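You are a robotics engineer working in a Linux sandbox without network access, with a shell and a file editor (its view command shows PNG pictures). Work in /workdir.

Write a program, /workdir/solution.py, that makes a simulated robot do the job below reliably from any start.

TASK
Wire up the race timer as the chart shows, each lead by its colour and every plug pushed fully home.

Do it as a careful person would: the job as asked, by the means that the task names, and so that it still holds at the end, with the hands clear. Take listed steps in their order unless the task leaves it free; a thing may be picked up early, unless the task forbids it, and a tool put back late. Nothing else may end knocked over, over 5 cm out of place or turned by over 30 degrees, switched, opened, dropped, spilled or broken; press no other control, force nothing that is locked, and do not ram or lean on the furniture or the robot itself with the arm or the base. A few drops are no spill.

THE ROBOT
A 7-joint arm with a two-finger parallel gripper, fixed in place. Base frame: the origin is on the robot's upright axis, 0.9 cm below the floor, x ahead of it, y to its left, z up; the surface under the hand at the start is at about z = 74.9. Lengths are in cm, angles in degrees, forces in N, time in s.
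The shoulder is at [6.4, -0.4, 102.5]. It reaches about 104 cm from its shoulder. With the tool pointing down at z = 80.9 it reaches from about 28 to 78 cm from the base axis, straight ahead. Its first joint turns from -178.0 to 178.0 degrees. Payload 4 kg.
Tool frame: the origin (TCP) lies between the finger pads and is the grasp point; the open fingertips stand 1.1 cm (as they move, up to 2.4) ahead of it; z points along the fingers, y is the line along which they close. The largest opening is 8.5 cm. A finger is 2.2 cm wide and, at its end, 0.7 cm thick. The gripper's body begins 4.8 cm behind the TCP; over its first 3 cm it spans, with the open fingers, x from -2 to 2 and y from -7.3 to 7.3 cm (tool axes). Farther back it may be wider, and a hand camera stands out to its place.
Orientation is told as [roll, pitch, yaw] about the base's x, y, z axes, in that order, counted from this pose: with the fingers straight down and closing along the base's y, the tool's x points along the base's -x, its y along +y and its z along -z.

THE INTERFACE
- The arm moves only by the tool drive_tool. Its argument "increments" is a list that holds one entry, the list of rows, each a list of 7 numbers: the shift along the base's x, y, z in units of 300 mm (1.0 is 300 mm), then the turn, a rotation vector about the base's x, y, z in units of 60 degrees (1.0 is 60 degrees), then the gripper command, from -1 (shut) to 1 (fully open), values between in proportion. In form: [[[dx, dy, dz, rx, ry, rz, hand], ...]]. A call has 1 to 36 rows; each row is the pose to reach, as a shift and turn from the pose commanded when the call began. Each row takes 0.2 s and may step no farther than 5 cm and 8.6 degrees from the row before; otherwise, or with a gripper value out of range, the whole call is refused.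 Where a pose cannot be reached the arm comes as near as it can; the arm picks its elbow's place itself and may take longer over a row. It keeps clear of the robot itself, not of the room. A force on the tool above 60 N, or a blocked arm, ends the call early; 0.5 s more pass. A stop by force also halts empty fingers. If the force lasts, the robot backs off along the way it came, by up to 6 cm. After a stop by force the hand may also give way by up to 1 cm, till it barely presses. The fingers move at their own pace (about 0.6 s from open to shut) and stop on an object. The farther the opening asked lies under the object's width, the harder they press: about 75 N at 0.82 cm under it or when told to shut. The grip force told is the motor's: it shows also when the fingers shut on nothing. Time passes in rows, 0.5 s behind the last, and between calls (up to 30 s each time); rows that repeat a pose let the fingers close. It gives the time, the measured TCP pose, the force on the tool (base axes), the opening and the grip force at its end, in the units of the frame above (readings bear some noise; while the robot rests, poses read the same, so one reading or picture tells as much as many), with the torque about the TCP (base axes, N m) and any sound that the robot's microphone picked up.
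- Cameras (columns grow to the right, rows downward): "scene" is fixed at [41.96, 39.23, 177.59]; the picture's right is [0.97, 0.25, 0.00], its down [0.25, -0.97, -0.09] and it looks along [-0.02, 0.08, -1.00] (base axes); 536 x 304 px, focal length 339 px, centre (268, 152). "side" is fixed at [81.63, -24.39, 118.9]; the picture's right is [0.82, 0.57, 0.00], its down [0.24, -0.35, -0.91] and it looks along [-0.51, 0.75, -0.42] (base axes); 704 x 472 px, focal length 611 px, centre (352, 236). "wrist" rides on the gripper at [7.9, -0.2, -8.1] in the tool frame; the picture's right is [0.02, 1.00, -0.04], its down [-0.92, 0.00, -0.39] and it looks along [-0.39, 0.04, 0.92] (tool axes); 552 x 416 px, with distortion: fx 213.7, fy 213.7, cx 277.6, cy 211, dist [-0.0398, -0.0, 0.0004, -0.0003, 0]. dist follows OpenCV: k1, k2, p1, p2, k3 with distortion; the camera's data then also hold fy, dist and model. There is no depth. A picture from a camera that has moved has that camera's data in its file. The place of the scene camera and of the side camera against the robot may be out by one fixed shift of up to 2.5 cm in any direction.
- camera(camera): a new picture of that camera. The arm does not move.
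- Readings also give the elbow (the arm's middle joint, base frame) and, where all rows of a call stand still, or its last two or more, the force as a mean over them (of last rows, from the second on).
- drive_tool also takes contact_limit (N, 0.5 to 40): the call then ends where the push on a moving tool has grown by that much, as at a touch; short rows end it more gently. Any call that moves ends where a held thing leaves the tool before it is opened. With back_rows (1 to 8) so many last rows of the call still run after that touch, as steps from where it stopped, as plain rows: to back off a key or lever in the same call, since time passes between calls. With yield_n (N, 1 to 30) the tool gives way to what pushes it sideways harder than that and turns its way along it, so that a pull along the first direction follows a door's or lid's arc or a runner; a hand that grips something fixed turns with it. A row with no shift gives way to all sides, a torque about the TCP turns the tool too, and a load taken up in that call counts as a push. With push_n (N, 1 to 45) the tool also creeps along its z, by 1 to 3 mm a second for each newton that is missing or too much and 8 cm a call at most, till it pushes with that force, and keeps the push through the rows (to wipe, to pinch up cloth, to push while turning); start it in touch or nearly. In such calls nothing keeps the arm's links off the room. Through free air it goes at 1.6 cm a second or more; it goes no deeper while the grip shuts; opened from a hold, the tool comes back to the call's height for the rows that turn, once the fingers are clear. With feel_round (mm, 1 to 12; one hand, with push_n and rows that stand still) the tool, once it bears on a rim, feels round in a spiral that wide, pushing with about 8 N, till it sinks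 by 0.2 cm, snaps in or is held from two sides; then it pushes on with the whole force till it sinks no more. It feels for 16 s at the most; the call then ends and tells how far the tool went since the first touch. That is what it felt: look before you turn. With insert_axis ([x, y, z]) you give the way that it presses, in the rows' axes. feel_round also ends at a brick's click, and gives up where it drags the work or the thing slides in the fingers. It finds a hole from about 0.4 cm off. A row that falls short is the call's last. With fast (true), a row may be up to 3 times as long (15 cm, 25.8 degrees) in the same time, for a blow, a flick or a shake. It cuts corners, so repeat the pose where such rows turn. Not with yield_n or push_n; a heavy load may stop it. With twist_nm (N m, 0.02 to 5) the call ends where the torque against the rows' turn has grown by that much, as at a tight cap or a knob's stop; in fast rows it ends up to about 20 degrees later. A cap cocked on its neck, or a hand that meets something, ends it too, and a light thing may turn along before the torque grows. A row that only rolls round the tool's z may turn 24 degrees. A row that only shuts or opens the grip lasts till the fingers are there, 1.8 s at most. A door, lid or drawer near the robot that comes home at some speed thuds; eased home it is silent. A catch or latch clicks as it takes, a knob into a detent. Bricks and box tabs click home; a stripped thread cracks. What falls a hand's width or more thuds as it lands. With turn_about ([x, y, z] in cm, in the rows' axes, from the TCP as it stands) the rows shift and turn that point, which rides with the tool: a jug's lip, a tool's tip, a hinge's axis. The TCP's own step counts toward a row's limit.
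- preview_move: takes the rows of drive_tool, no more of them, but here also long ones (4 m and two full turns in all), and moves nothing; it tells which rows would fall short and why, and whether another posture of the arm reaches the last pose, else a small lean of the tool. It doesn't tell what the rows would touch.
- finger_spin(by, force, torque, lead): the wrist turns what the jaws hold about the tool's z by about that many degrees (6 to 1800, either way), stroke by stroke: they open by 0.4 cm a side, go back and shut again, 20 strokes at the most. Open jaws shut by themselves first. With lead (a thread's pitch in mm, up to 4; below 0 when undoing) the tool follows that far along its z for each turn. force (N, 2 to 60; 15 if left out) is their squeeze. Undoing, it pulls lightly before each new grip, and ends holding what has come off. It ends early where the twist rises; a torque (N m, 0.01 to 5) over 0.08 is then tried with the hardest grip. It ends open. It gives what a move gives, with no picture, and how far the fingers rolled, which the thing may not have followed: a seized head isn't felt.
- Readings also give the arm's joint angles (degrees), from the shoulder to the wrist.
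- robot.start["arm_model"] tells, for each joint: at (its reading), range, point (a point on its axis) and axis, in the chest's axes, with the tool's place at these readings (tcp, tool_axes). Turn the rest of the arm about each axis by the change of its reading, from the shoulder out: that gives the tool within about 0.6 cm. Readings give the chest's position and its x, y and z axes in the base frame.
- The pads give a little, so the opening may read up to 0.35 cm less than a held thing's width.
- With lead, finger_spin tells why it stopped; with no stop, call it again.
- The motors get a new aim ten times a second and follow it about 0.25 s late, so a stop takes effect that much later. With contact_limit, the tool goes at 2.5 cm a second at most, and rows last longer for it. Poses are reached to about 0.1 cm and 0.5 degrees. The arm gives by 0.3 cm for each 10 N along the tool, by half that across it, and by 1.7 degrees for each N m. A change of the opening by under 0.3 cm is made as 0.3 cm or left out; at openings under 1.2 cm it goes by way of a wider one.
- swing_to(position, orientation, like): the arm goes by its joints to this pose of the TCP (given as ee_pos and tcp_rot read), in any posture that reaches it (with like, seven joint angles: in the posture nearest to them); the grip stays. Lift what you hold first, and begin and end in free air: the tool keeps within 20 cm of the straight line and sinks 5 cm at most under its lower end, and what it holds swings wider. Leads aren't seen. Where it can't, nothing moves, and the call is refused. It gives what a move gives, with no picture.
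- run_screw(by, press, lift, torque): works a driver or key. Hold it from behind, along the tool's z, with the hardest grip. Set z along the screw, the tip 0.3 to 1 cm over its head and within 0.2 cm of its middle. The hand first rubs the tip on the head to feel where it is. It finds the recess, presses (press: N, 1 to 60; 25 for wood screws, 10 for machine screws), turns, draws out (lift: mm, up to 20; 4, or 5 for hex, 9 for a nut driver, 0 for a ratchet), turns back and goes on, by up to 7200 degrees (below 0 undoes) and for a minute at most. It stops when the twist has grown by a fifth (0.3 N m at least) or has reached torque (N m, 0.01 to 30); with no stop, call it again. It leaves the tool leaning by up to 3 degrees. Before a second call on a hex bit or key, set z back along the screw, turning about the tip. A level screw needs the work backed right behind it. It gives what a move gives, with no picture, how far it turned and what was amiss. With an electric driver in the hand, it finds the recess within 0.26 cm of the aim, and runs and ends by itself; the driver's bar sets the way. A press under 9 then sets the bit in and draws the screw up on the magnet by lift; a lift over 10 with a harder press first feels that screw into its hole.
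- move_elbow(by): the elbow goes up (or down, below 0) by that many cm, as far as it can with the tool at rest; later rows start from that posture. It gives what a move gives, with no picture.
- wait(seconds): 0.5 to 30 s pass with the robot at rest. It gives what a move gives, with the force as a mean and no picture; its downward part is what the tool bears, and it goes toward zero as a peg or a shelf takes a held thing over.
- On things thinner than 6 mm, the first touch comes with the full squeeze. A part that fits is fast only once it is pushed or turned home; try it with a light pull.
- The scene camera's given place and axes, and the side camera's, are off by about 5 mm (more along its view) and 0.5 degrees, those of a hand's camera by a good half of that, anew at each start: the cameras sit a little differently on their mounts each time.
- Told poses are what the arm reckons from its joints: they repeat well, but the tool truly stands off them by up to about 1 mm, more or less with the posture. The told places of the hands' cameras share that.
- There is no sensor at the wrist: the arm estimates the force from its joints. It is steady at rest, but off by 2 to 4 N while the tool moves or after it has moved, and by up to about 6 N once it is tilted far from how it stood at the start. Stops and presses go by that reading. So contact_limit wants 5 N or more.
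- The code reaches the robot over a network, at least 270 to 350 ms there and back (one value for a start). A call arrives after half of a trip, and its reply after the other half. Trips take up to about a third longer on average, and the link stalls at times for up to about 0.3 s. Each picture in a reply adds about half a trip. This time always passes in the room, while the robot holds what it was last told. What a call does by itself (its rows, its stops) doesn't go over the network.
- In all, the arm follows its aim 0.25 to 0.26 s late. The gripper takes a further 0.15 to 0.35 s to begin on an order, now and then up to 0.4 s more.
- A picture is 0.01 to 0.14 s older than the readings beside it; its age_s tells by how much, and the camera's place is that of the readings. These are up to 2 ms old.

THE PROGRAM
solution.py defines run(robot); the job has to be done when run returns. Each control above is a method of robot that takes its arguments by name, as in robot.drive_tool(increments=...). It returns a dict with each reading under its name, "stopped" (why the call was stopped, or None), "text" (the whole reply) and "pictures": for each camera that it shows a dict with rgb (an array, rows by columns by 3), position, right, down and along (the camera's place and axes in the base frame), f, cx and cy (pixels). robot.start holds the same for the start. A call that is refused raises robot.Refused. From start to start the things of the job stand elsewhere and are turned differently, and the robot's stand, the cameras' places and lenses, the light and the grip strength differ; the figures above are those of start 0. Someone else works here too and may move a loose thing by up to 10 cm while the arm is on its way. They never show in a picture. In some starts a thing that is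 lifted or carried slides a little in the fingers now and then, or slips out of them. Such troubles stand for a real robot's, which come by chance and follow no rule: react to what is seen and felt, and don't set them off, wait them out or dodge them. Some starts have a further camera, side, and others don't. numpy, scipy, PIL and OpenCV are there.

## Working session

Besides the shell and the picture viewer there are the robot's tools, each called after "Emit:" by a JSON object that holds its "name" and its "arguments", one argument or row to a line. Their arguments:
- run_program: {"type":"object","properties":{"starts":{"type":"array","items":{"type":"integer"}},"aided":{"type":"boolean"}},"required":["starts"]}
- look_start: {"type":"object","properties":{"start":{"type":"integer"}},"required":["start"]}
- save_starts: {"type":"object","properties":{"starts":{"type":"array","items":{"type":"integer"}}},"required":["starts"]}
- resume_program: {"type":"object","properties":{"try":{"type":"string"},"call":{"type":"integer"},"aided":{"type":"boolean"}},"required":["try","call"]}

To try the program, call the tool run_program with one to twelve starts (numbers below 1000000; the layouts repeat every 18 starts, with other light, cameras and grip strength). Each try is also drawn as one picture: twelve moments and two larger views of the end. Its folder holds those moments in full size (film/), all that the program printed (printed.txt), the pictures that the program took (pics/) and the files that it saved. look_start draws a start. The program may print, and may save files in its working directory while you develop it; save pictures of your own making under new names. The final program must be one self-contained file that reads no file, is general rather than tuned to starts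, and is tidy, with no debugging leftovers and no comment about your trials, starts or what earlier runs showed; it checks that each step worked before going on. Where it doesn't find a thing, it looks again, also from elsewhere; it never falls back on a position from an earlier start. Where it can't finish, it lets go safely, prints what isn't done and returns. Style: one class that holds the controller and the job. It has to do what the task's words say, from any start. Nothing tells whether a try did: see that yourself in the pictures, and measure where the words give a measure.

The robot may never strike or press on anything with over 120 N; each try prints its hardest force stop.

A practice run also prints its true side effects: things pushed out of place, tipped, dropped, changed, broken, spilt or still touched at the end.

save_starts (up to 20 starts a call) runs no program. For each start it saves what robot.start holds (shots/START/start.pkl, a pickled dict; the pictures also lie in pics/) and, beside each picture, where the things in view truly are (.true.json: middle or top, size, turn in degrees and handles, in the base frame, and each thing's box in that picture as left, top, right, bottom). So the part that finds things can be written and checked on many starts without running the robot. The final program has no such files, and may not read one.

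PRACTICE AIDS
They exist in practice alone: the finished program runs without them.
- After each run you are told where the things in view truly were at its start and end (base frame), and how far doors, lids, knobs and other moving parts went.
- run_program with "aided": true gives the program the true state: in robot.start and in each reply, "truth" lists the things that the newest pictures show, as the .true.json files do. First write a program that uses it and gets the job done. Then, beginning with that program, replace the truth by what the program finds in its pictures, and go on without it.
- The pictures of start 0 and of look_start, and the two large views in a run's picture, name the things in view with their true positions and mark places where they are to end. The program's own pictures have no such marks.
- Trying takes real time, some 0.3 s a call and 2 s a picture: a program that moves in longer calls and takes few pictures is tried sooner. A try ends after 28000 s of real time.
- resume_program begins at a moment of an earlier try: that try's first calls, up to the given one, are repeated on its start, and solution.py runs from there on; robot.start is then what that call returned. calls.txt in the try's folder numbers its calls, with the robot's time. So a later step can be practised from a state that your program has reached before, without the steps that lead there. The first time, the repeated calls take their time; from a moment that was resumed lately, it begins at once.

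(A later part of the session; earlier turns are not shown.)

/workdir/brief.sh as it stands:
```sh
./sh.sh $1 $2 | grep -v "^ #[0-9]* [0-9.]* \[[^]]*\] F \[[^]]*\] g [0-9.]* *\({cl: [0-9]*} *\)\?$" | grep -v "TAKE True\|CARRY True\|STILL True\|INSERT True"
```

```bash
cd /workdir && cat src/e_leads.py
```

```text
    # ------------------------------------------------------------------ seeing the leads

    def tints(self, view):
        """For each lead colour, how strongly every pixel shows it with the bench taken as grey; and the brightness."""
        spots = np.array(list(product(np.arange(6.0, 18), np.arange(-36.0, 37, 2), [-HOUSING_HEIGHT])))
        pixels = self.project(view, self.row.origin + spots @ self.row.axes.T)[0]
        pixels = pixels[self.in_picture(view, pixels)]
        samples = self.sample(view.rgb, pixels[None])[0].astype(float) if len(pixels) else np.zeros((0, 3))
        samples = samples[(samples.min(-1) > 60) & (samples.max(-1) < 250)]
        if len(samples) > 100:
            self.grey = np.median(samples / samples.mean(-1, keepdims=True), 0)
        rgb = cv2.GaussianBlur(view.rgb.astype(np.float32), (0, 0), 0.6) / self.grey.astype(np.float32)
        a, b = rgb[..., 0] - (rgb[..., 1] + rgb[..., 2]) / 2, (rgb[..., 1] - rgb[..., 2]) * 0.866
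        hue, chroma = np.degrees(np.arctan2(b, a)), np.hypot(a, b)
        return {colour: chroma * ((hue - low) % 360 < high - low) for colour, (low, high) in HUES.items()}, rgb.max(-1)

    def layer(self, view, colour):
        """What a picture of the hand camera tells of one lead, pixel by pixel."""
        if view.layers is None:
            view.layers = self.make_layers(view)
        return view.layers[colour]

    def make_layers(self, view):
        rays = self.pixel_rays @ view.axes.T
        housings = self.housing_hits(view.position, rays, 0.3)
        eye, ways = (view.position - self.chart.origin) @ self.chart.axes, rays @ self.chart.axes
        on_chart = eye + ways * (eye[2] / np.maximum(-ways[..., 2:], 1e-6))
        lines = (np.abs(on_chart[..., 0]) < 11) & (np.abs(on_chart[..., 1] - 17) < 11)
        eye, ways = (view.position - self.row.origin) @ self.row.axes, rays @ self.row.axes
        landing = (eye + ways * ((view.position[2] - self.bench) / np.maximum(-ways[..., 2:], 1e-6)))[..., :2]
        room = ((landing < BENCH_FROM) | (landing > BENCH_TO)).any(-1) & np.isinf(np.min(housings, 0))
        eye, ways = (view.position - view.tool[0]) @ view.tool[1], rays @ view.tool[1]
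        to_fingers = (eye[0] - FINGER_HALF_WIDTH) / np.maximum(-ways[..., 0], 1e-6)
        aside, ahead = np.abs(eye[1] + ways[..., 1] * to_fingers), eye[2] + ways[..., 2] * to_fingers
        fingers = (ahead < FINGER_TIP + 0.3) & (aside < view.opening / 2 + 1.7 + 2.5 * np.maximum(-ahead, 0))
        clear = np.min(housings + [np.where(fingers, to_fingers, 999.0)], 0).astype(np.float32)

        tints, brightness = self.tints(view)
        faint = {colour: tint > (0.27 if colour in WARM else 0.13) * brightness + 4 for colour, tint in tints.items()}
        painted = {paint: np.isfinite(hit) for hit, (_, _, paint) in zip(housings, self.row.boxes)}
        doubt = {colour: lines | painted.get(colour, False) | (room & (colour in WARM)) for colour in HUES}
        layers = {}
        for colour, tint in tints.items():
            cover = np.minimum((tint - 2) / (0.42 * brightness + 2), tint / (0.85 * ndimage.maximum_filter(tint, 5) + 1))
            vivid = ndimage.binary_opening(tint > (0.42 if colour in WARM else 0.26) * brightness + 3, np.ones((2, 2)))
            cover = np.clip(2 * cover - 0.5, 0, 1) * ndimage.binary_dilation(vivid, iterations=2)
            others = np.any([faint[name] & ~doubt[name] for name in HUES if name != colour], 0)
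            known = ~(ndimage.binary_dilation(faint[colour] & doubt[colour]) | (others & (cover < 0.5)))
            layers[colour] = Record(cover=cover, known=known, clear=clear, faint=faint[colour] & known)
        return layers

    def votes(self, points, views, colour, radius):
        """In how many pictures a ball of this radius about each point has the colour, and in how many it has not."""
        hits, misses = np.zeros(len(points), int), np.zeros(len(points), int)
        for view in views:
            layer = self.layer(view, colour)
            chosen = np.flatnonzero(misses < 2)
            pixels, depth = self.project(view, points[chosen])
            inside = self.in_picture(view, pixels, 2) & (depth < 48)
            chosen, scale = chosen[inside], depth[inside] / view.focal[0]
            at = tuple(np.rint(pixels[inside].T[::-1]).astype(int))
            in_sight = layer.clear[at] > np.linalg.norm(points[chosen] - view.position, axis=-1)
            if radius > CORD_RADIUS:
                thickness = ndimage.distance_transform_edt((layer.cover > 0.5) & layer.known)[at] * scale
                sure = (thickness > radius) & (thickness < 3 * radius)
                maybe = ndimage.distance_transform_edt(layer.faint | ~layer.known)[at] * scale > radius / 2
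            else:
                sure = ndimage.distance_transform_edt(~layer.faint)[at] * scale < 0.1
                maybe = sure | ~layer.known[at]
            hits[chosen] += sure & in_sight
            misses[chosen] += ~maybe & in_sight
        return hits, misses

    def free_space(self, middle, reach, grain):
        """A grid of the points over the bench, within reach of a point, where a lead could be."""
        steps = np.arange(-reach, reach + grain, grain)
        heights = np.arange(0.3, 19.0, grain) + self.bench - middle[2]
        points = middle + np.stack(np.meshgrid(steps, steps, heights), -1).reshape(-1, 3)
        points = points[np.linalg.norm(points - middle, axis=-1) < reach]
        return points[(self.chart_gap(points) > -1.0) & ((points - self.row.origin) @ self.row.away > BENCH_FROM[0])]

    def trace_leads(self, views, middle, reach):
        """Brings the points of all cords near a place up to date."""
        grid = self.free_space(middle, reach, 0.45)
        for colour, old in self.lead_points.items():
            hits, misses = self.votes(grid, views, colour, 0.0)
            new = grid[(hits >= np.where(grid[:, 2] < self.bench + 1.0, 2, 3)) & (misses == 0)]
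            points = np.vstack([new, old[self.votes(old, views, colour, 0.0)[1] == 0]])
            self.lead_points[colour] = points[np.unique(np.rint(points / 0.45), axis=0, return_index=True)[1]]

    def cutout(self, view, colour, middle, grain):
        """The lead's cover round a point, as if the camera looked straight at it, on a grid in cm."""
        layer = self.layer(view, colour)
        distance = np.linalg.norm(middle - view.position)
        sight = (middle - view.position) / distance
        right = self.unit(np.cross(view.axes[:, 1], sight))
        axes = np.array([right, np.cross(sight, right), sight]).T
        steps = np.arange(-3.4, 3.41, grain)
        grid = np.stack(np.meshgrid(steps, steps), -1)
        pixels = self.project(view, middle + grid @ axes.T[:2])[0]
        cover = self.sample(layer.cover, pixels)
        usable = (self.in_picture(view, pixels) & (self.sample(layer.known.astype(np.float32), pixels) > 0.9)
                  & ((self.sample(layer.clear, pixels) > distance) | (cover > 0.9))
                  & (np.linalg.norm(grid, axis=-1) < 3.45))
        return Record(eye=view.position, axes=axes, distance=distance, grid=grid[usable], cover=cover[usable],
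                      blur=max(1.5 * grain, 1.5 * distance / view.focal[0]), weight=grain * min(1.0, 16 / distance))

    def outline(self, cutout, colour, position, axes):
        """How far each point of a cutout lies outside a plug with this pose; many poses may be given at once."""
        half = BODY_HALF * self.row.size
        pin_length, pin_radius = np.array(PINS[colour]) * self.row.size
        marks = [-half[2] - 0.1, -half[2] - SLEEVE_LENGTH, -half[2] - SLEEVE_LENGTH - 0.5,
                 half[2] + 0.1, half[2] + pin_length - pin_radius]
        points = np.vstack([np.array(list(product((-1, 1), repeat=3))) * (half - BODY_ROUNDING), np.outer(marks, UP)])
        local = (position[..., None, :] + points @ np.swapaxes(axes, -1, -2) - cutout.eye) @ cutout.axes
        scale = cutout.distance / local[..., 2:]
        flat = local[..., :2] * scale

        def rod(first, last, first_radius, last_radius):
            start, span = flat[..., first, None, :], (flat[..., last, :] - flat[..., first, :])[..., None, :]
            share = np.clip(((cutout.grid - start) * span).sum(-1) / ((span * span).sum(-1) + 1e-9), 0, 1)
            radius = first_radius * scale[..., first, :] * (1 - share) + last_radius * scale[..., last, :] * share
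            return np.linalg.norm(cutout.grid - start - share[..., None] * span, axis=-1) - radius

        ends = np.array([(a, a + step) for step in (1, 2, 4) for a in range(8) if not a & step])
        normals = self.unit(flat[..., ends[:, 0], ::-1] - flat[..., ends[:, 1], ::-1]) * [1, -1]
        normals = np.swapaxes(np.concatenate([normals, -normals], -2), -1, -2)
        body = (cutout.grid @ normals - (flat[..., :8, :] @ normals).max(-2, keepdims=True)).max(-1) - BODY_ROUNDING
        outside = np.minimum(body, np.minimum(rod(8, 9, *SLEEVE_RADII), rod(9, 10, CORD_RADIUS, CORD_RADIUS)))
        facing = (axes[..., 2] * (cutout.eye - position)).sum(-1, keepdims=True) > half[2]
        return np.maximum(outside, np.where(facing, -rod(11, 12, pin_radius, pin_radius), -9.0))

    def mismatch(self, cutouts, colour, position, axes, reach=np.inf):
        """The cover that a plug would give less what is seen; colour farther than reach from it doesn't count."""
        parts = []
        for cutout in cutouts:
            outside = self.outline(cutout, colour, position, axes)
            expected = np.clip(0.5 - outside / cutout.blur, 0, 1)
            parts.append((expected - cutout.cover) * np.clip(1 - outside / reach, 0, 1) * cutout.weight)
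        return np.concatenate(parts, -1)

    def flaw(self, cutouts, colour, position, axes):
        """How badly a plug's pose fits: the colour that is lacking on it or found beside it, as a share of its area."""
        wrong, area = 0.1, 1e-6
        for cutout in cutouts:
            outside = self.outline(cutout, colour, position, axes)
            expected = np.clip(0.5 - outside / cutout.blur, 0, 1)
            wrong += np.abs(expected - cutout.cover)[outside < 0.5].sum() * cutout.weight ** 2
            area += expected.sum() * cutout.weight ** 2
        return wrong / area

    def fit_plug(self, views, colour, position, axes, grain=0.1):
        """Refines a plug's pose on several pictures."""
        cutouts = [self.cutout(view, colour, position, grain) for view in views]

        def pose(x):
            return position + x[:3], axes @ Rotation.from_rotvec(x[3:]).as_matrix()

        fit = least_squares(lambda x: np.r_[self.mismatch(cutouts, colour, *pose(x)), x * 0.03], np.zeros(6),
                            max_nfev=15, ftol=1e-3)
        position, axes = pose(fit.x)
        return Record(colour=colour, position=position, axes=axes, on_cord=False,
                      flaw=self.flaw(cutouts, colour, position, axes))

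    def plug_at(self, views, colour, position):
        """The plug that fits best near a point, whichever way it is turned."""
        index = np.arange(150)
        ways = self.turn(2, index * 137.508) @ self.turn(1, np.degrees(np.arccos(1 - (2 * index + 1) / len(index))))
        turns = np.concatenate([ways, ways @ self.turn(2, 45.0)])
        cutouts = [self.cutout(view, colour, position, 0.3) for view in views]
        costs = (self.mismatch(cutouts, colour, position[None], turns) ** 2).sum(-1)
        plugs = []
        for _ in range(3):
            axes = turns[costs.argmin()]
            costs[turns[:, :, 2] @ axes[:, 2] > 0.7] = np.inf
            plugs.append(self.fit_plug(views, colour, position, axes, 0.2))
        best = min(plugs, key=lambda plug: plug.flaw)
        changes = (np.eye(3), self.turn(2, 30.0), self.turn(2, -30.0), self.turn(0, 180.0))
        return self.settled(min((self.fit_plug(views, colour, best.position, best.axes @ change) for change in changes),
                                key=lambda plug: plug.flaw))

    def settled(self, plug):
        """The plug laid exactly flat, if it nearly lies so on the bench."""
        height = self.bench + BODY_HALF[0] * self.row.size
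        plug.flat = (plug.position[2] < height + 0.22 and abs(plug.axes[2, 2]) < 0.1
                     and np.abs(plug.axes[2, :2]).max() > 0.96)
        if plug.flat:
            plug.position = np.array([*plug.position[:2], height])
            plug.axes = self.turn(2, self.azimuth(plug.axes[:, 2])) @ self.turn(1, 90.0)
        return plug

    def find_plugs(self, views, colour, middle, reach):
        """The loose plugs of one colour that the pictures show within reach of a point."""
        grid = self.free_space(middle, reach, 0.45)
        hits, misses = self.votes(grid, views, colour, 0.5)
        likely = (hits >= 2) & (misses <= (hits >= 4))
        points, weights = grid[likely], (hits - 2 * misses)[likely] ** 2.0
        weights *= self.housing_gap(points) > 0.3
        plugs, taken = [], [self.seat_of(name) for name in self.seated]
        for seat in taken:
            weights *= np.linalg.norm(points - seat, axis=-1) > 2.0
        near = cKDTree(points).query_ball_point(points, 0.8)
        for _ in range(5):
            if not weights.any():
                break
            cluster = max(near, key=lambda members: weights[members].sum())
            centre = np.average(points[cluster], 0, weights[cluster])
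            weights *= np.linalg.norm(points - centre, axis=-1) > 2.0
            plug = self.plug_at(views, colour, centre)
            if plug.flaw < 0.33 and all(np.linalg.norm(plug.position - other) > 1.3 for other in taken):
                plugs.append(plug)
                taken.append(plug.position)
        return sorted(plugs, key=lambda plug: plug.flaw)

    def fit_held(self, view, grip):
        """Measures how the plug sits between the jaws, as hold and slant; its distance from the lens doesn't show."""
        position, axes = view.tool
        layer = self.layer(view, grip.colour)
        layer.clear = np.full_like(layer.clear, 999.0)
        layer.cover = np.maximum(layer.cover, ndimage.binary_erosion(layer.faint))
        layer.known = layer.known & ((view.rgb.max(-1) > 45) | (layer.cover > 0.7))
        expected, sight = np.r_[grip.hold, grip.slant], self.unit(grip.hold - self.lens_position)

        def pose(x):
            return position + x[..., :3] @ axes.T, axes @ self.turn(1, -x[..., 3])

        def misfit(x, cutouts):
            return np.concatenate([self.mismatch(cutouts, grip.colour, *pose(x), reach=0.7),
                                   (x - expected) * [0.15, 0.5, 0.15, 0.01],
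                                   3 * (x[..., :3] - grip.hold) @ sight[:, None]], -1)

        coarse, fine = ([self.cutout(view, grip.colour, pose(expected)[0], grain)] for grain in (0.15, 0.06))
        guesses = np.array([expected + np.r_[np.cross(sight, [0, 1, 0]) * shift, turned]
                            for shift in np.arange(-1.5, 1.6, 0.15) for turned in range(-30, 31, 5)])
        guess = guesses[(misfit(guesses, coarse) ** 2).sum(-1).argmin()]
        fit = min((least_squares(misfit, x, x_scale=[1, 1, 1, 30], max_nfev=20, ftol=1e-4, args=[fine])
                   for x in (expected, guess)), key=lambda fit: fit.cost)
        return fit.x[:3], fit.x[3], self.flaw(fine, grip.colour, *pose(fit.x))
```

```bash
cd /workdir && cat src/f_plan.py
```

```text
    # ------------------------------------------------------------------ planning
    # A grip holds a plug's middle at `hold` in the tool frame, its pin turned by `slant` from the fingers' way,
    # away from the camera. With the pin upright, the tool therefore leans by that slant.

    def seat_of(self, name):
        """The middle of a plug's body when it is home in this socket."""
        return self.sockets[name] + UP * (BODY_HALF[2] * self.row.size + SEAT_GAP)

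    def pin_length(self, colour):
        return PINS[colour][0] * self.row.size

    def carry_height(self, colour):
        return self.seat_of("A")[2] + self.pin_length(colour) + 1.3

    def anchor_of(self, colour):
        """Where the lead's other plug is seated, or None."""
        return next((self.seat_of(name) for name in self.wiring[colour] if name in self.seated), None)

    def span_of(self, colour):
        return np.linalg.norm(np.subtract(*(self.sockets[name] for name in self.wiring[colour])))

    def postures(self, positions, axes):
        """For each row of positions with the same axes: the joint angles in six postures, and what each costs."""
        joints = np.array([self.inverse(positions, axes[:, None], swivel, flip)
                           for swivel in (0.0, -30.0, 30.0) for flip in (1, -1)])
        room, spread = self.joint_room(joints).min(-1), np.ptp(joints, axis=2).max(-1)
        costs = (0.03 * np.abs(joints[..., 0, 2]) + 0.012 * np.abs(joints[..., 0, 4]) + 0.3 * np.maximum(12 - room, 0)
                 + 0.04 * spread)
        usable = (room > 3) & (spread < 90)
        usable[usable] = self.arm_gap(joints[usable]).min(-1) > 0.5
        return joints, np.where(usable, costs, np.inf)

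    def grips(self, plug, slants, opening, shifts):
        """The ways in which the plug can be taken with this opening."""
        side, roll, slant, shift = np.array(list(product((0, 90, 180, 270), (0, -12, 12, -24, 24), slants, shifts))).T
        axes = plug.axes @ self.turn(2, side + roll) @ self.turn(1, slant)
        position = plug.position + np.outer(shift, plug.axes[:, 2]) - axes[..., 2] * 1.5
        lowest = (position[:, 2] + axes[:, 2, 2] * FINGER_TIP - np.abs(axes[:, 2, 0]) * FINGER_HALF_WIDTH
                  - np.abs(axes[:, 2, 1]) * (opening / 2 + 0.6))
        on_housing = self.housing_gap(np.array([*plug.position[:2], self.bench + 1.0])) < 0
        floor = self.row.origin[2] if on_housing else self.bench
        upward = UP - axes[..., 1] * axes[:, 2, 1:2]
        position += upward * (np.maximum(floor + 0.18 - lowest, 0) / np.maximum(upward[:, 2], 0.05))[:, None]
        hold = self.apply(np.swapaxes(axes, 1, 2), plug.position - position)
        face = np.array(list(product(np.linspace(-0.55, 0.55, 8), [0.0], np.linspace(-1.3, 1.3, 14))))
        face = hold[:, None] + face @ self.turn(1, slant)
        touching = ((np.abs(face[..., 0]) < FINGER_HALF_WIDTH) & (face[..., 2] < FINGER_TIP)).mean(-1)
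        costs = 0.12 * np.abs(roll) + 2 * np.abs(shift) + 25 * np.maximum(0.55 - touching, 0) + 2 * (OPEN - opening)
        keep = (touching > 0.2) & (axes[:, 2, 2] < -0.1)
        position, axes, slant, hold, costs = position[keep], axes[keep], slant[keep], hold[keep], costs[keep]

        stops = np.stack([position - axes[..., 2] * back for back in np.linspace(0, APPROACH, 5)]
                         + [position + UP * LIFT], 1)
        own, others = self.lead_points[plug.colour], self.keep_out(plug.colour)
        own = own[self.box_distance((own - plug.position) @ plug.axes, BODY_HALF + [0, 0, 0.8]) > 0.7]
        solid, soft = self.hand_gaps(stops[:, :5], axes[:, None], opening, np.vstack([own, others]))
        lifted, hooked = self.hand_gaps(stops[:, 5:], axes[:, None], HOLDING, others)
        solid = np.minimum(solid.min(-1), lifted.min(-1))
        costs += (8 * np.maximum(0.6 - solid, 0) + 10 * np.clip(0.4 - soft.min(-1), 0, 1.5)
                  + 3 * np.clip(0.4 - hooked.min(-1), 0, 1.5) + np.where(solid > 0.1, 0, np.inf))
        joints, posture_costs = self.postures(stops[:, [0, 4, 5]], axes)
        costs = costs + posture_costs
        return [Record(plug=plug, colour=plug.colour, position=position[k], axes=axes[k], slant=slant[k], hold=hold[k],
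                       opening=opening, before=joints[i, k, 1], after=joints[i, k, 2], cost=costs[i, k])
                for i, k in np.argwhere(np.isfinite(costs))]

    def best_grips(self, plug, slant_costs, count, shifts=(0, -0.4, 0.4)):
        """So many good grips that differ from each other, the best first."""
        grips = [grip for opening in (OPEN, NARROW) for grip in self.grips(plug, slant_costs, opening, shifts)]
        for grip in grips:
            grip.cost += slant_costs[grip.slant]
        chosen = []
        for grip in sorted(grips, key=lambda grip: grip.cost):
            if len(chosen) < count and all(grip.slant != other.slant or np.abs(grip.after - other.after).max() > 70
                                           for other in chosen):
                chosen.append(grip)
        return chosen

    def seating_goals(self, grip, name):
        """The postures from which a gripped plug could go into a socket, and what each costs."""
        colour = grip.colour
        seat, anchor = self.seat_of(name), self.anchor_of(colour)
        headings = np.arange(-180.0, 180, 5)
        axes = self.leaning(self.row.heading + headings, grip.slant)
        home = seat - axes @ grip.hold
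        # The plug is first held where the camera sees it well, which is not over a housing of its own colour.
        painted = any(paint == colour and place == SOCKETS[name] for place, _, paint in HOUSINGS)
        waiting = home + UP * (self.pin_length(colour) + 1.3) + self.level(self.row.heading + headings) * 6.0 * painted
        stops = np.stack([waiting, home + UP * self.pin_length(colour), home, home - axes[..., 2] * RETREAT], 1)
        joints, costs = self.postures(stops, axes)
        cords = [self.keep_out(colour)] + ([] if anchor is None else [anchor + np.outer((3, 5, 7), UP)])
        solid, soft = (gaps.min(-1) for gaps in self.hand_gaps(stops, axes[:, None], OPEN, np.vstack(cords)))
        costs += (6 * np.maximum(0.8 - solid, 0) + np.where(solid > 0.2, 0, np.inf) + 3 * np.clip(1.2 - soft, 0, 4)
                  + 0.01 * np.abs(headings) + 0.06 * np.maximum(np.abs(headings) - 80, 0))
        if anchor is None:
            # The stiff cord swings its other plug to the side on which it leaves the hand: best behind the row.
            side = np.sign((grip.plug.tether - grip.position) @ grip.axes[:, 1])
            askew = np.abs(self.wrap(self.azimuth(side * axes[..., 1]) - self.row.heading))
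            costs += np.maximum(askew - 35, 0) / self.span_of(colour)
        return joints[:, :, 0][np.isfinite(costs)], costs[np.isfinite(costs)]

    def laying_goals(self, grip):
        """The postures from which a gripped plug could be laid where it is easy to take, and what each costs."""
        plug, count, uniform = grip.plug, 1200, self.random.uniform
        anchor = self.anchor_of(plug.colour)
        ends = sorted(SOCKETS[name] for name in self.wiring[plug.colour])
        spots = np.c_[uniform(7, 22, count), uniform(ends[0] - 10, ends[1] + 10, count), np.zeros(count)]
        places = self.row.origin + spots @ self.row.axes.T
        places[:, 2] = self.bench + (4.5 if plug.on_cord else BODY_HALF[0] * self.row.size)
        if anchor is not None:
            span = max(np.linalg.norm(plug.position - anchor), 0 if plug.on_cord else self.span_of(plug.colour) + 2.5)
            reach = np.sqrt(max(span ** 2 - (anchor[2] - places[0, 2]) ** 2, 1.0))
            offsets = (places - anchor) * [1, 1, 0]
            places -= self.unit(offsets) * np.maximum(np.linalg.norm(offsets, axis=-1, keepdims=True) - reach, 0)
        headings = uniform(-180, 180, count)
        lying = self.turn(2, headings + 180) @ self.turn(1, 90.0)
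        axes = lying @ self.turn(2, 0.0 if grip.slant > 0 else 180.0) @ self.turn(1, grip.slant)
        down = places - axes @ grip.hold
        lowest = down[0, 2] + axes[0, 2, 2] * FINGER_TIP - abs(axes[0, 2, 0]) * FINGER_HALF_WIDTH
        down[:, 2] += max(0.1, self.bench + 0.2 - lowest)
        joints, costs = self.postures(np.stack([down + UP * LIFT, down, down - axes[..., 2] * RETREAT], 1), axes)
        again = lying @ self.turn(1, 65.0)
        retake = places - again[..., 2] * 2.2
        outward = self.azimuth(places - self.shoulder)
        farthest = retake + self.level(outward) * 2.5 - again[..., 2] * APPROACH
        costs += self.postures(np.stack([retake, farthest], 1), again)[1].min(0)
        others = self.keep_out(plug.colour)
        for position, tool in ((down, axes), (retake, again)):
            solid, soft = self.hand_gaps(position, tool, OPEN, others)
            costs += np.where(solid > 0.1, 0, np.inf) + 4 * np.clip(1.5 - soft, 0, 3)
        line = places[:, None] + lying[:, None, :, 2] * np.linspace(-3, 1.5 + self.pin_length(plug.colour), 6)[:, None]
        costs += (4 * np.clip(1.0 - self.lead_gap(line, 0.8, others), 0, 3)
                  + 3 * np.maximum(3.5 - self.solid_gap(line).min(-1), 0)
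                  + 0.2 * np.linalg.norm(places - plug.position, axis=-1) + 0.025 * np.abs(self.wrap(headings - outward)))
        if anchor is not None:
            costs += 0.1 * np.maximum(np.abs(self.wrap(headings - self.azimuth(anchor - places))) - 50, 0)
        good = np.isfinite(costs) & (costs <= costs.min() + 12)
        return joints[:, :, 0][good], costs[good]

    def cord_costs(self, grip, places, axes):
        """What it costs that the hand turns on these ways (rows of poses), above all if its cord gets wound round it."""
        plug = grip.plug
        ways = self.apply(np.swapaxes(axes, -1, -2), plug.tether - places)
        ways = np.concatenate([np.broadcast_to((plug.bight - plug.position) @ grip.axes, ways[:, :1].shape), ways], 1)
        open_side = self.turn(1, 135 - abs(grip.slant))[:, 2] * [np.sign(grip.slant), 1, 1]
        wound = np.abs(np.degrees(np.unwrap(np.arctan2(ways[..., 1], ways @ open_side))))[:, 1:]
        winding = (0.15 * np.maximum(wound[:, -1] - 95, 0) + 2 * np.maximum(wound[:, -1] - 160, 0)
                   + 0.3 * np.maximum(wound.max(-1) - np.maximum(wound[:, 0], 150), 0))
        steps = np.arccos(np.clip(((axes[:, 1:] * axes[:, :-1]).sum((-1, -2)) - 1) / 2, -1, 1))
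        return winding * (0.1 if self.anchor_of(grip.colour) is None else 1) + 0.025 * np.degrees(steps.sum(-1))

    def moved_to(self, joints, hold, places):
        """The postures changed at the shoulder and the elbow so that the held point comes to these places."""
        def held(angles):
            position, axes, _ = self.forward(angles)
            return position + axes @ hold

        steps = np.eye(7)[[0, 1, 3]]
        for _ in range(5):
            now = held(joints)
            slopes = np.stack([held(joints + step) - now for step in steps], -1)
            joints = joints + np.clip(self.apply(np.linalg.pinv(slopes, 0.02), places - now), -15, 15) @ steps
        return joints

    def route_costs(self, routes, grip):
        """Rates routes (rows of postures) for carrying a plug; a route that costs 100 or more can't be taken."""
        shares = np.linspace(0, 1, 6)[:, None]
        joints = (routes[:, :-1, None] * (1 - shares) + routes[:, 1:, None] * shares).reshape(len(routes), -1, 7)
        leads = self.keep_out(grip.colour)
        leads = leads[leads[:, 2] > self.bench + 2.0]
        solid, soft = self.posture_gaps(joints, HOLDING, leads)
        position, axes, _ = self.forward(joints)
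        places, pin = position + axes @ grip.hold, axes @ self.turn(1, -grip.slant)[:, 2]
        plug = places[..., None, :] + pin[..., None, :] * np.linspace(-1, 0.9 + self.pin_length(grip.colour), 4)[:, None]
        room = np.minimum(self.solid_gap(plug), plug[..., 2] - self.bench).min(-1) - 0.8
        solid = np.minimum(solid, room + np.maximum(0.2 - room[:, :1], 0) * (np.arange(room.shape[1]) < 4))
        soft = np.minimum(soft, self.lead_gap(plug, 0.8, leads))
        costs = (40 * np.maximum(np.minimum(solid[:, [0, -1]].min(-1), 1.0) - solid.min(-1), 0)
                 + 30 * np.maximum(1.0 - solid, 0).mean(-1) + np.where(solid[:, 1:].min(-1) < 0, 100, 0)
                 + 3 * np.clip(1.5 - soft.min(-1), 0, 4) + 6 * np.clip(1.5 - soft, 0, 4).mean(-1)
                 + 0.25 * np.linalg.norm(np.diff(places, axis=1), axis=-1).sum(-1)
                 - 0.2 * np.linalg.norm(places[:, -1] - places[:, 0], axis=-1)
                 + 1.5 * np.maximum(places[..., 2].max(-1) - self.carry_height(grip.colour) - 2.0, 0)
                 + 0.012 * np.abs(np.diff(routes, axis=1)).max(-1).sum(-1) + self.cord_costs(grip, places, axes)
                 + np.where(self.joint_room(routes[:, 1:]).min(-1) > 2, 0, 500))
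        anchor = self.anchor_of(grip.colour)
        if anchor is not None:
            spans = np.linalg.norm(places - anchor, axis=-1)
            strain = np.maximum(spans.max(-1) - spans[:, [0, -1]].max(-1) - 0.7, 0)
            costs += 5 * strain + 10 * strain ** 2 + 1.5 * np.maximum(0.75 * spans[:, [0, -1]].min(-1) - spans.min(-1), 0)
        return costs

    def plan_route(self, grip, goal):
        """Postures by which a lifted plug gets to the goal, low and clear of things, and what that route costs."""
        start = grip.after
        position, axes, _ = self.forward(np.array([start, goal]))
        first, last = np.c_[position + axes @ grip.hold, [0.0, 1.0]]
        legs = int(np.clip(max(np.abs(goal - start)[:6].max() / 30, np.linalg.norm(last - first) / 6) + 1, 3, 8))
        t = np.linspace(0, 1, legs + 1)[:, None]
        blend = np.hstack([(1 - t) ** 3, 3 * t * (1 - t) ** 2, 3 * t * t * (1 - t), t ** 3])
        guide = np.linspace(first, last, 4)
        guide[1:3, 2] = self.carry_height(grip.colour) + 1.0
        for width in (1.0, 1.0, 0.7, 0.5, 0.3):
            guides = np.tile(guide, (40, 1, 1))
            guides[1:, 1:3] += self.random.normal(size=(39, 2, 4)) * [5.0, 5.0, 2.5, 0.3] * width
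            curves = blend @ guides
            routes = self.moved_to(start + (goal - start) * np.clip(curves[..., 3:], 0, 1), grip.hold, curves[..., :3])
            costs = self.route_costs(routes, grip)
            guide = guides[costs.argmin()]
        return routes[costs.argmin()], costs.min()

    def best_move(self, grips, goals_of):
        """The best grip together with the route to one of its goals, or None."""
        shares, drafts, moves = np.linspace(0, 1, 10)[:, None], [], []
        for grip in grips:
            goals, costs = goals_of(grip)
            if len(goals):
                position, axes, _ = self.forward(grip.after + (goals[:, None] - grip.after) * shares)
                places = position + axes @ grip.hold
                places = places[:, :1] + (places[:, -1:] - places[:, :1]) * shares
                guesses = costs + self.cord_costs(grip, places, axes) + 0.012 * np.abs(goals - grip.after).max(-1)
                best = guesses.argmin()
                drafts.append((grip.cost + guesses[best], grip.cost + costs[best], grip, goals[best]))
        for guess, cost, grip, goal in sorted(drafts, key=lambda draft: draft[0])[:8]:
            if len(moves) >= 4 or any(move.cost < guess + 4 for move in moves):
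                break
            route, route_cost = self.plan_route(grip, goal)
            if route_cost < 100:
                moves.append(Record(grip=grip, route=route, cost=cost + route_cost, socket=None))
        return min(moves, key=lambda move: move.cost, default=None)

    def note_cord(self, plug):
        """Notes to which side the plug's cord first runs (bight) and from where it pulls (tether)."""
        points = np.vstack([self.lead_points[plug.colour], plug.position - plug.axes[:, 2] * 4.0])
        distances, anchor = np.linalg.norm(points - plug.position, axis=-1), self.anchor_of(plug.colour)
        plug.bight = points[(distances > 3.0) & (distances < 8.0)].mean(0)
        plug.tether = points.mean(0) if anchor is None else anchor + UP * 4.0

    def plan_laying(self, plug):
        """The best way to take a plug and lay it where it is easy to take, or None."""
        self.note_cord(plug)
        slants = {sign * slant: 0.02 * abs(slant - 85) for slant in (50, 65, 80, 95, 110, 130) for sign in (1, -1)}
        return self.best_move(self.best_grips(plug, slants, 6, (0, -0.5, -1.0, 0.5)), self.laying_goals)

    def plan_move(self, plug, name):
        """The best way to put a plug into a socket or, where that is awkward, to lay it better first; or None."""
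        self.note_cord(plug)
        seating = self.best_move(self.best_grips(plug, SLANT_COSTS, 30), lambda grip: self.seating_goals(grip, name))
        if seating:
            seating.socket = name
            if seating.cost < 22 + 12 * self.layings[name]:
                return seating
        laying = self.plan_laying(plug) if self.layings[name] < 4 else None
        return seating if seating and (not laying or seating.cost < laying.cost + 10) else laying

    def plan_cord_pull(self, colour, plug):
        """The best way to draw a plug that is hemmed in or hidden into the open by its cord, or None."""
        points, anchor = self.lead_points[colour], self.anchor_of(colour)
        if anchor is not None:
            points = points[np.linalg.norm((points - anchor)[:, :2], axis=-1) > 5.0]
        if len(points) == 0:
            return None
        origin = points.mean(0) if anchor is None else anchor
        end = plug.position if plug else points[np.linalg.norm(points - origin, axis=-1).argmax()]
        remoteness = np.abs(np.linalg.norm(points - end, axis=-1) - self.random.uniform(3.5, 6.0))
        tried = []
        for point in points[np.argsort(remoteness)]:
            piece = points[np.linalg.norm(points - point, axis=-1) < 1.7]
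            if len(piece) < 5 or len(tried) >= 8 or any(np.linalg.norm(point - other) < 1.5 for other in tried):
                continue
            spreads, ways = np.linalg.svd(piece - piece.mean(0), full_matrices=False)[1:]
            if spreads[1] < 0.55 * spreads[0]:
                tried.append(point)
                way = ways[0] if ways[0] @ (end - point) > 0 else -ways[0]
                axes = self.turn(2, self.azimuth(way)) @ self.turn(1, np.degrees(np.arccos(way[2])))
                move = self.plan_laying(Record(colour=colour, position=piece.mean(0), axes=axes, on_cord=True))
                if move:
                    return move
        return None
```

```bash
cd /workdir && cat src/g_job.py src/z_tail.py; echo ------; cat dev.py; echo ------; cat exp.py; echo -----; cat mk.sh sh.sh brief.sh; echo ----; cat ld.py
```

```text
    # ------------------------------------------------------------------ finding a plug

    def open_sockets(self, colour):
        return [name for name in self.wiring[colour] if name not in self.seated]

    def locate(self, colour):
        """Looks for the lead's loose plugs, from more and more places until they are all found."""
        wanted, anchor = len(self.open_sockets(colour)), self.anchor_of(colour)
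        middle = np.mean([self.sockets[name] for name in self.wiring[colour]], 0) + self.row.away * 13
        if anchor is not None and self.span_of(colour) < 15:
            middle = anchor + self.row.away * 8
        middle[2] = self.bench + 1.0
        views, plugs = [], []
        for aside, beyond, turned, tilt in SEARCH_VIEWS:
            target = middle + self.row.way * aside + self.row.away * beyond
            wish = self.leaning(self.row.heading + turned / 2, tilt) @ self.turn(0, turned / 2)
            views.append(self.look_at(target, 27, spread=0.3, wish=wish))
            if len(views) >= 3:
                plugs = self.find_plugs(views, colour, middle, 34)[:wanted]
                if len(plugs) == wanted or (plugs and len(views) >= 5):
                    break
        self.trace_leads(views, middle, 30)
        return plugs, views

    def inspect(self, plug, views):
        """Measures a plug anew from close by, which adds to the views; gives None if it isn't there."""
        earlier = len(views) - 2
        for _ in range(1 if plug.flat else 2):
            views.append(self.look_at(plug.position, 18, views[earlier:], spread=0.5, colour=plug.colour))
        plug = self.plug_at(views, plug.colour, plug.position)
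        self.trace_leads(views, plug.position, 14)
        return plug if plug.flaw < 0.33 else None

    def still_there(self, plug):
        """Tells from a new picture whether the plug lies as it was measured."""
        cutouts = [self.cutout(self.photo(), plug.colour, plug.position, 0.1)]
        shifts = np.array(list(product(np.arange(-1.2, 1.3, 0.2), repeat=2))) @ cutouts[0].axes.T[:2]
        costs = (self.mismatch(cutouts, plug.colour, plug.position + shifts, plug.axes, reach=0.7) ** 2).sum(-1)
        here = costs[np.linalg.norm(shifts, axis=-1) < 0.3].min()
        return here < min(costs.min() + 0.25, 1.5)

    def guess_cord(self, colour):
        """Replaces what was seen of a lead that has been moved by the room that its cord may now take up."""
        tops = [self.sockets[name] + UP * 8.0 for name in self.wiring[colour] if name in self.seated]
        if len(tops) == 1:
            tops.append(tops[0] + self.row.away * 9.0 - UP * 3.0)
        if tops:
            around = np.vstack([np.zeros(3), np.eye(3), -np.eye(3)[:2]]) * 2.5
            self.lead_points[colour] = (self.between(tops, 10)[:, None] + around).reshape(-1, 3)

    # ------------------------------------------------------------------ handling a plug

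    def holding(self, grip):
        """Whether the jaws have the plug between them; a cord is too thin to be told from nothing."""
        return grip.plug.on_cord or 1.0 < self.reading["grip_width"] < 1.85

    def close_on(self, grip):
        """Brings the jaws round the plug and shuts them; tells whether they hold it."""
        if not self.travel(grip.before) or not (grip.plug.on_cord or self.still_there(grip.plug)):
            return False
        if grip.opening != self.opening:
            self.drive(opening=grip.opening)
        self.drive(grip.position + grip.axes[:, 2] * 0.25 * grip.plug.on_cord, grip.axes, step=0.4, contact_limit=9)
        if np.linalg.norm(self.aim_position - grip.position) < 0.35:
            self.drive(opening=0.0)
        if self.opening == 0.0 and self.holding(grip):
            return True
        self.let_go()
        return False

    def let_go(self):
        """Opens the jaws and draws them back."""
        self.drive(opening=NARROW if self.hand_gaps(self.aim_position, self.aim_axes, OPEN, [])[0] < 0.1 else OPEN)
        self.drive(self.aim_position - self.aim_axes[:, 2] * RETREAT, step=0.5, contact_limit=15)
        if self.opening != OPEN:
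            self.drive(opening=OPEN)

    def carry(self, move):
        """Lifts the plug and takes it along its route; where that fails, it is put back."""
        self.drive(self.aim_position + UP * LIFT, step=1.0)
        for passed, joints in enumerate(move.route[1:], 1):
            if not (self.holding(move.grip) and self.swing(joints) and self.holding(move.grip)):
                self.lay_down(move.grip, move.route[:passed][::-1])
                return False
        return True

    def lay_down(self, grip, route=()):
        """Takes the plug along a route, if it is still in the hand, lowers it and lets go."""
        if all(self.holding(grip) and self.swing(joints) for joints in route) and self.holding(grip):
            self.drive(self.aim_position - UP * LIFT, step=0.4, contact_limit=8)
        self.let_go()

    def follow_slide(self, grip):
        """Looks at the held plug and brings the grip up to date if the plug has moved between the jaws."""
        hold, slant, flaw = self.fit_held(self.photo(), grip)
        hold[1] = 0.0
        if flaw < 0.35 and (np.linalg.norm(hold - grip.hold) > 0.18 or abs(slant - grip.slant) > 8):
            grip.hold = hold
            grip.slant = slant if abs(slant - grip.slant) > 4 else grip.slant

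    def press(self, grip, idle, limit):
        """Pushes down step by step, giving way sideways, until the plug is home or the push has reached the limit."""
        for _ in range(24):
            force = self.force() - idle
            needed = 15.0 if "snap" in self.sounds else limit
            if force[2] > needed or not self.holding(grip):
                break
            sideways = force * [0.02, 0.02, 0.0] * (force[2] > 6.0)
            self.drive(self.aim_position + sideways - UP * np.clip(0.035 * (needed + 4 - force[2]), 0.15, 0.5))
            if self.hand_gaps(*self.measured_pose(), HOLDING, [])[0] < -0.6:
                break
        self.drive(self.measured_pose()[0])
        return "snap" in self.sounds

    def insert(self, grip, home, axes):
        """Lowers the held plug to where the tool has it home, feeling for the hole if need be; tells whether it took."""
        pin = self.pin_length(grip.colour)

        def on_rim():
            return self.measured_pose()[0][2] - home[2] > pin - 0.45

        self.drive(home + UP * (pin + 1.2), axes, step=1.0)
        self.aim_position, self.aim_axes = self.measured_pose()
        if not (self.drive(home + UP * (pin + 0.5), axes) and self.holding(grip)):
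            return False
        idle = self.force()
        if self.press(grip, idle, 18):
            return True
        if on_rim() and self.holding(grip):
            self.drive(rest=5, push_n=12, feel_round=7, insert_axis=[0, 0, -1])
        if on_rim() or not self.holding(grip):
            return False
        if self.press(grip, idle, 46):
            return True
        # A plug that jams stands straight once it is let go.
        self.drive(opening=OPEN)
        self.drive(np.array([*home[:2], self.aim_position[2] + 0.3]), axes)
        self.drive(opening=0.0)
        return self.press(grip, idle, 50)

    def plug_in(self, move):
        """Puts the held plug into its socket and pushes it home; one that doesn't take is laid back."""
        grip, name = move.grip, move.socket
        waiting, heading = (self.aim_position, self.aim_axes), self.azimuth(self.aim_axes[:, 2])
        self.sounds = [sound for sound in self.sounds if sound != "snap"]
        for ahead in (0.0, 0.6, -0.6):
            self.follow_slide(grip)
            axes = self.leaning(heading, grip.slant)
            home = self.seat_of(name) - axes @ grip.hold + self.level(heading) * ahead
            joints = self.inverse_near(home, axes, self.joints())
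            if not (self.joint_room(joints) > 0 and self.posture_gaps(joints, HOLDING, [])[0] > -0.15):
                break
            if self.insert(grip, home, axes):
                self.seated[name] = grip.colour
                self.seated_axes[name] = axes @ self.turn(1, -grip.slant)
                self.let_go()
                return
            if not self.holding(grip):
                break
            self.drive(np.array([*self.aim_position[:2], waiting[0][2] + 0.5]), step=0.5)
            self.aim_position, self.aim_axes = self.measured_pose()
            self.drive(*waiting, step=1.0)
        self.lay_down(grip, move.route[-2::-1])

    def next_move(self, colour):
        """Looks at the lead and plans what to do with it next: the plug at the unit goes in first, if it can."""
        names = self.open_sockets(colour)
        plugs, views = self.locate(colour)
        pairs = min((list(zip(plugs, order)) for order in permutations(names)),
                    key=lambda pairs: sum(((plug.position - self.sockets[name]) ** 2).sum() for plug, name in pairs))
        hemmed_in = None
        for plug, name in sorted(pairs, key=lambda pair: names.index(pair[1])):
            measured = self.inspect(plug, views)
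            move = measured and self.plan_move(measured, name)
            if move:
                self.layings[name] += move.socket is None
                return move
            hemmed_in = hemmed_in or measured
        self.misses[colour] += 1
        if hemmed_in or self.misses[colour] > 1:
            return self.plan_cord_pull(colour, hemmed_in or next(iter(plugs), None))
        return None

    def serve(self, colour):
        """One attempt to get the lead's next plug in, or at least to where it can be taken better."""
        move = self.next_move(colour)
        if not move or not self.close_on(move.grip):
            return
        if self.carry(move):
            if move.socket:
                self.plug_in(move)
            else:
                self.lay_down(move.grip)
        self.guess_cord(colour)

    # ------------------------------------------------------------------ the job

    def run(self):
        self.drive(opening=OPEN)
        if not self.survey():
            print("Not done: the timer's sockets or the chart were not found, so nothing is wired.")
            return
        # The short leads go first, as the long ones arch over them.
        for colour in sorted(self.wiring, key=self.span_of):
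            for _ in range(9):
                if self.open_sockets(colour):
                    self.serve(colour)
        self.look_at(self.row.origin, 45, spread=0.2, wish=self.leaning(self.row.heading, 12))
        print("DONE", self.seated)


def run(robot):
    RaceTimerJob(robot).run()
------

import pickle, time, os
np.set_printoptions(precision=2,suppress=True,linewidth=220)
_print=print
_logf=[]
def dprint(*a):
    if not _logf: _logf.append(open('dev.txt','w'))
    _print(*a,file=_logf[0],flush=True)
class Spy:
    def __init__(s,robot):
        s.r=robot; s.start=dict(robot.start); s.Refused=robot.Refused; s.truth=robot.start.get('truth'); s.n=0; s.t=0; s.wall=0
    def __getattr__(s,name):
        f=getattr(s.r,name)
        def g(**kw):
            t=time.time(); s.n+=1
            try: l=f(**kw)
            except s.Refused as e:
                dprint('  #%d REFUSED'%s.n,name,e,np.array(kw.get('like',[]))); raise
            s.wall+=time.time()-t
            if l.get('truth'): s.truth=l['truth']
            if 'ee_pos' in l:
                s.t=l['time_s']
                ex={k:v for k,v in l.items() if k not in ('text','truth','pictures','time_s','ee_pos','tcp_rot','wrist_force','ft_torque','grip_width','gripper_force','joint angles','elbow','chest position','chest axes','mean force') and v is not None and not k.startswith(('joints allow','stopped in'))}
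                if 'stopped' in ex: ex['stopped']=ex['stopped'].split('; the comm')[0]
                dprint('  #%d'%s.n,name[:5],'t',l['time_s'],l['ee_pos'],'F',l['wrist_force'],'g',l['grip_width'],'q',np.round(l['joint angles']).astype(int).tolist(),('dq %.0f'%np.abs(np.array(kw['like'])-l['joint angles']).max()) if 'like' in kw else '',{k:v for k,v in kw.items() if k in('contact_limit','push_n','feel_round')} or '',ex or '')
            return l
        return g
class Dev(RaceTimerJob):
    def __init__(s,robot):
        s.log=[]; s.tag=''
        globals()['print']=lambda *a:(_print(*a),dprint(*a))
        super().__init__(Spy(robot))
    def photo(s):
        v=super().photo(); s.log.append(dict(view=dict(vars(v)),n=s.robot.n,tag=s.tag,truth=s.robot.truth)); dprint('  #%d photo %d'%(s.robot.n,len(s.log)-1)); v.index=len(s.log)-1; return v
    def dump(s):
        st={k:v for k,v in vars(s).items() if k not in('robot','log','pixel_rays')}
        pickle.dump(dict(log=s.log,state=st,start=s.robot.start),open('log.pkl','wb'))
        print('robot wall %.0f cpu %.0f'%(s.robot.wall,time.process_time()))
------
class Exp(Dev):
    def true(s,colour):
        out=[]
        for t in s.robot.truth or []:
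            if t['name']==colour+' plug': out.append(t)
        return out
    def nearest(s,colour,p):
        T=s.true(colour)
        return min(T,key=lambda t:np.linalg.norm(np.array(t['centre'])-p)) if T else None
    def desc(s,p):
        if p is None: return 'None'
        c=p.position+p.axes[:,2]*(PINS[p.colour][0]-0.9)/2*s.row.size; t=s.nearest(p.colour,c)
        return '%s %s az%.0f tilt%.0f flat=%d flaw %.2f'%(p.colour,(p.position-s.row.origin)@s.row.axes,s.wrap(s.azimuth(p.axes[:,2])-s.row.heading),np.degrees(np.arccos(-p.axes[2,2])),p.flat,p.flaw)+(' err %s truetilt %s'%(c-t['centre'],t.get('tilt')) if t else '')
    def locate(s,colour):
        s.tag='loc '+colour; P,V=super().locate(colour); dprint('LOCATE',len(V),*['\n     '+s.desc(p) for p in P]); return P,V
    def inspect(s,*a):
        s.tag='insp'; p=super().inspect(*a); dprint('INSPECT',s.desc(p)); s.log[-1]['plug']=p; return p
    def take(s,g):
        s.tag='take'; n=len(s.log); r=super().take(g); dprint('TAKE',r)
        for l in s.log[n:]: l['grip']=Record(**vars(g))
        return r
    def plan_for(s,plug,name):
        p=super().plan_for(plug,name)
        dprint('PLAN',name,p and 'socket %s cost %.1f/%.1f slant %d hold %s open %.1f toolz %s head %.0f'%(p.socket,p.grip.cost,p.cost,p.grip.slant,p.grip.hold,p.grip.opening,p.grip.axes[:,2]@s.row.axes,s.wrap(getattr(p,'heading',np.nan)-s.row.heading))); return p
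    def plan_route(s,a,b,g):
        r=super().plan_route(a,b,g); dprint('ROUTE',None if r is None else (len(r),s.route_costs(r[None],g))); return r
    def plan_order(s):
        o=super().plan_order(); dprint('ORDER',o); return o
    def fit_held(s,view,grip):
        r=super().fit_held(view,grip); s.log[-1]['grip']=Record(**vars(grip)); s.log[-1]['tag']='held'; dprint('HELD',grip.hold,grip.slant,'->',r); return r
    def plug_in(s,plan):
        s.tag='in'; s.cur=plan; r=super().plug_in(plan); print(plan.socket,r,'t',s.robot.t); return r
    def note(s,name,home,what):
        dz=s.measured_pose()[0]-home; s.tag=what; s.photo(); c=s.cur.grip.colour; t=s.nearest(c,s.seat_of(name))
        dprint('NOTE',what,name,'tool-home',dz,'true body bottom - ring',t and np.array(t['centre'])-s.sockets[name]+UP*((PINS[c][0]-0.9)/2-1.5)*s.row.size,t and t.get('tilt'))
def run(robot):
    j=Exp(robot)
    try: j.run()
    finally: j.dump()
-----
cat src/[a-y]_*.py dev.py ${1:-exp.py} > solution.py; cat src/[a-y]_*.py dev.py > core.py; python3 -m py_compile solution.py
#!/bin/bash
grep -v "photo" $1/dev.txt | sed -E "s/,? ?'stops so far': '[^']*'//; s/\{\}//" | grep -v "swing.*dq [0-9]* *$" | sed -E "s/ q \[[^]]*\]//; s/'stopped': //; s/drive t //; s/stopped in row ([0-9]+): the force on the tool changed by as much as was asked/touch@\1/; s/true body bottom - ring/true/; s/'contact_limit'/cl/; s/'the tool went since the first touch'/went/; s/stopped in row [0-9]+: //; s/  +/ /g" | cut -c1-${2:-220}
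./sh.sh $1 $2 | grep -v "^ #[0-9]* [0-9.]* \[[^]]*\] F \[[^]]*\] g [0-9.]* *\({cl: [0-9]*} *\)\?$" | grep -v "HELD\|ROUTE (\|TAKE True\|NOTE hover"
----
from core import *
from mont import mont
import sys,glob
def load(d):
    D=pickle.load(open(d+'/log.pkl','rb'))
    j=RaceTimerJob(Record(start=D['start'],Refused=Exception)); vars(j).update(D['state']); j.set_row(j.row.origin,j.row.way,j.row.size)
    V=[]
    for k,l in enumerate(D['log']):
        v=Record(**l['view']); v.tag=l['tag']; v.truth=l['truth']; v.n=l['n']; v.index=k; v.layers=None; j.place_view(v,j.mount_error); V.append(v)
    return j,V
if __name__=='__main__':
    j,V=load(sys.argv[1]); 
    if len(sys.argv)>2: V=eval('V[%s]'%sys.argv[2]) if ':' in sys.argv[2] else [V[int(k)] for k in sys.argv[2].split(',')]
    mont([v.rgb for v in V],3 if len(V)<=9 else 4,'v/a.png',['%d %s'%(v.index,v.tag) for v in V])
RUNS=sorted(glob.glob('runs/00[78]_*'),key=lambda d:int(d.split('start')[1]))
def true_plugs(j,V):
    out=[]
    for v in V:
        for t in v.truth or []:
            if 'plug' in t['name'] and all(np.linalg.norm(np.array(t['centre'])-o.raw)>1 for o in out):
                c=t['name'].split()[0]; a=j.level(t['yaw']-90.); ti=np.radians(t['tilt']); d=a*np.sin(ti)-UP*np.cos(ti)
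                y=np.cross(UP,a)
                out.append(Record(colour=c,raw=np.array(t['centre']),position=np.array(t['centre'])-d*(PINS[c][0]-0.9)/2*j.row.size,axes=np.array([np.cross(y,d),y,d]).T,size=t['size'],tilt=t['tilt']))
    return out
def show_layer(j,v,c,plugs=()):
    L=j.layer(v,c); im=(v.rgb*0.6).astype(np.uint8)
    im[~L.known]=(90,0,90); im[L.clear<500]//=2; im[L.faint]=(0,160,160); 
    a=(L.cover*L.known)[...,None]; im=(im*(1-a)+255*a).astype(np.uint8)
    for p in plugs: draw(j,v,im,p)
    return im
def draw(j,v,im,p,s=1,o=(0,0),col=(255,0,255)):
    h=BODY_HALF*j.row.size; P=np.vstack([np.array(list(product((-1,1),repeat=3)))*h,[0,0,h[2]],[0,0,h[2]+PINS[p.colour][0]*j.row.size]])
    px=(j.project(v,p.position+P@p.axes.T)[0]-o+.5)*s-.5
    for a,b in [(a,a+st) for st in(1,2,4) for a in range(8) if not a&st]+[(8,9)]:
        cv2.line(im,tuple((px[a]*16).astype(int).tolist()),tuple((px[b]*16).astype(int).tolist()),col,1,cv2.LINE_AA,4)
```

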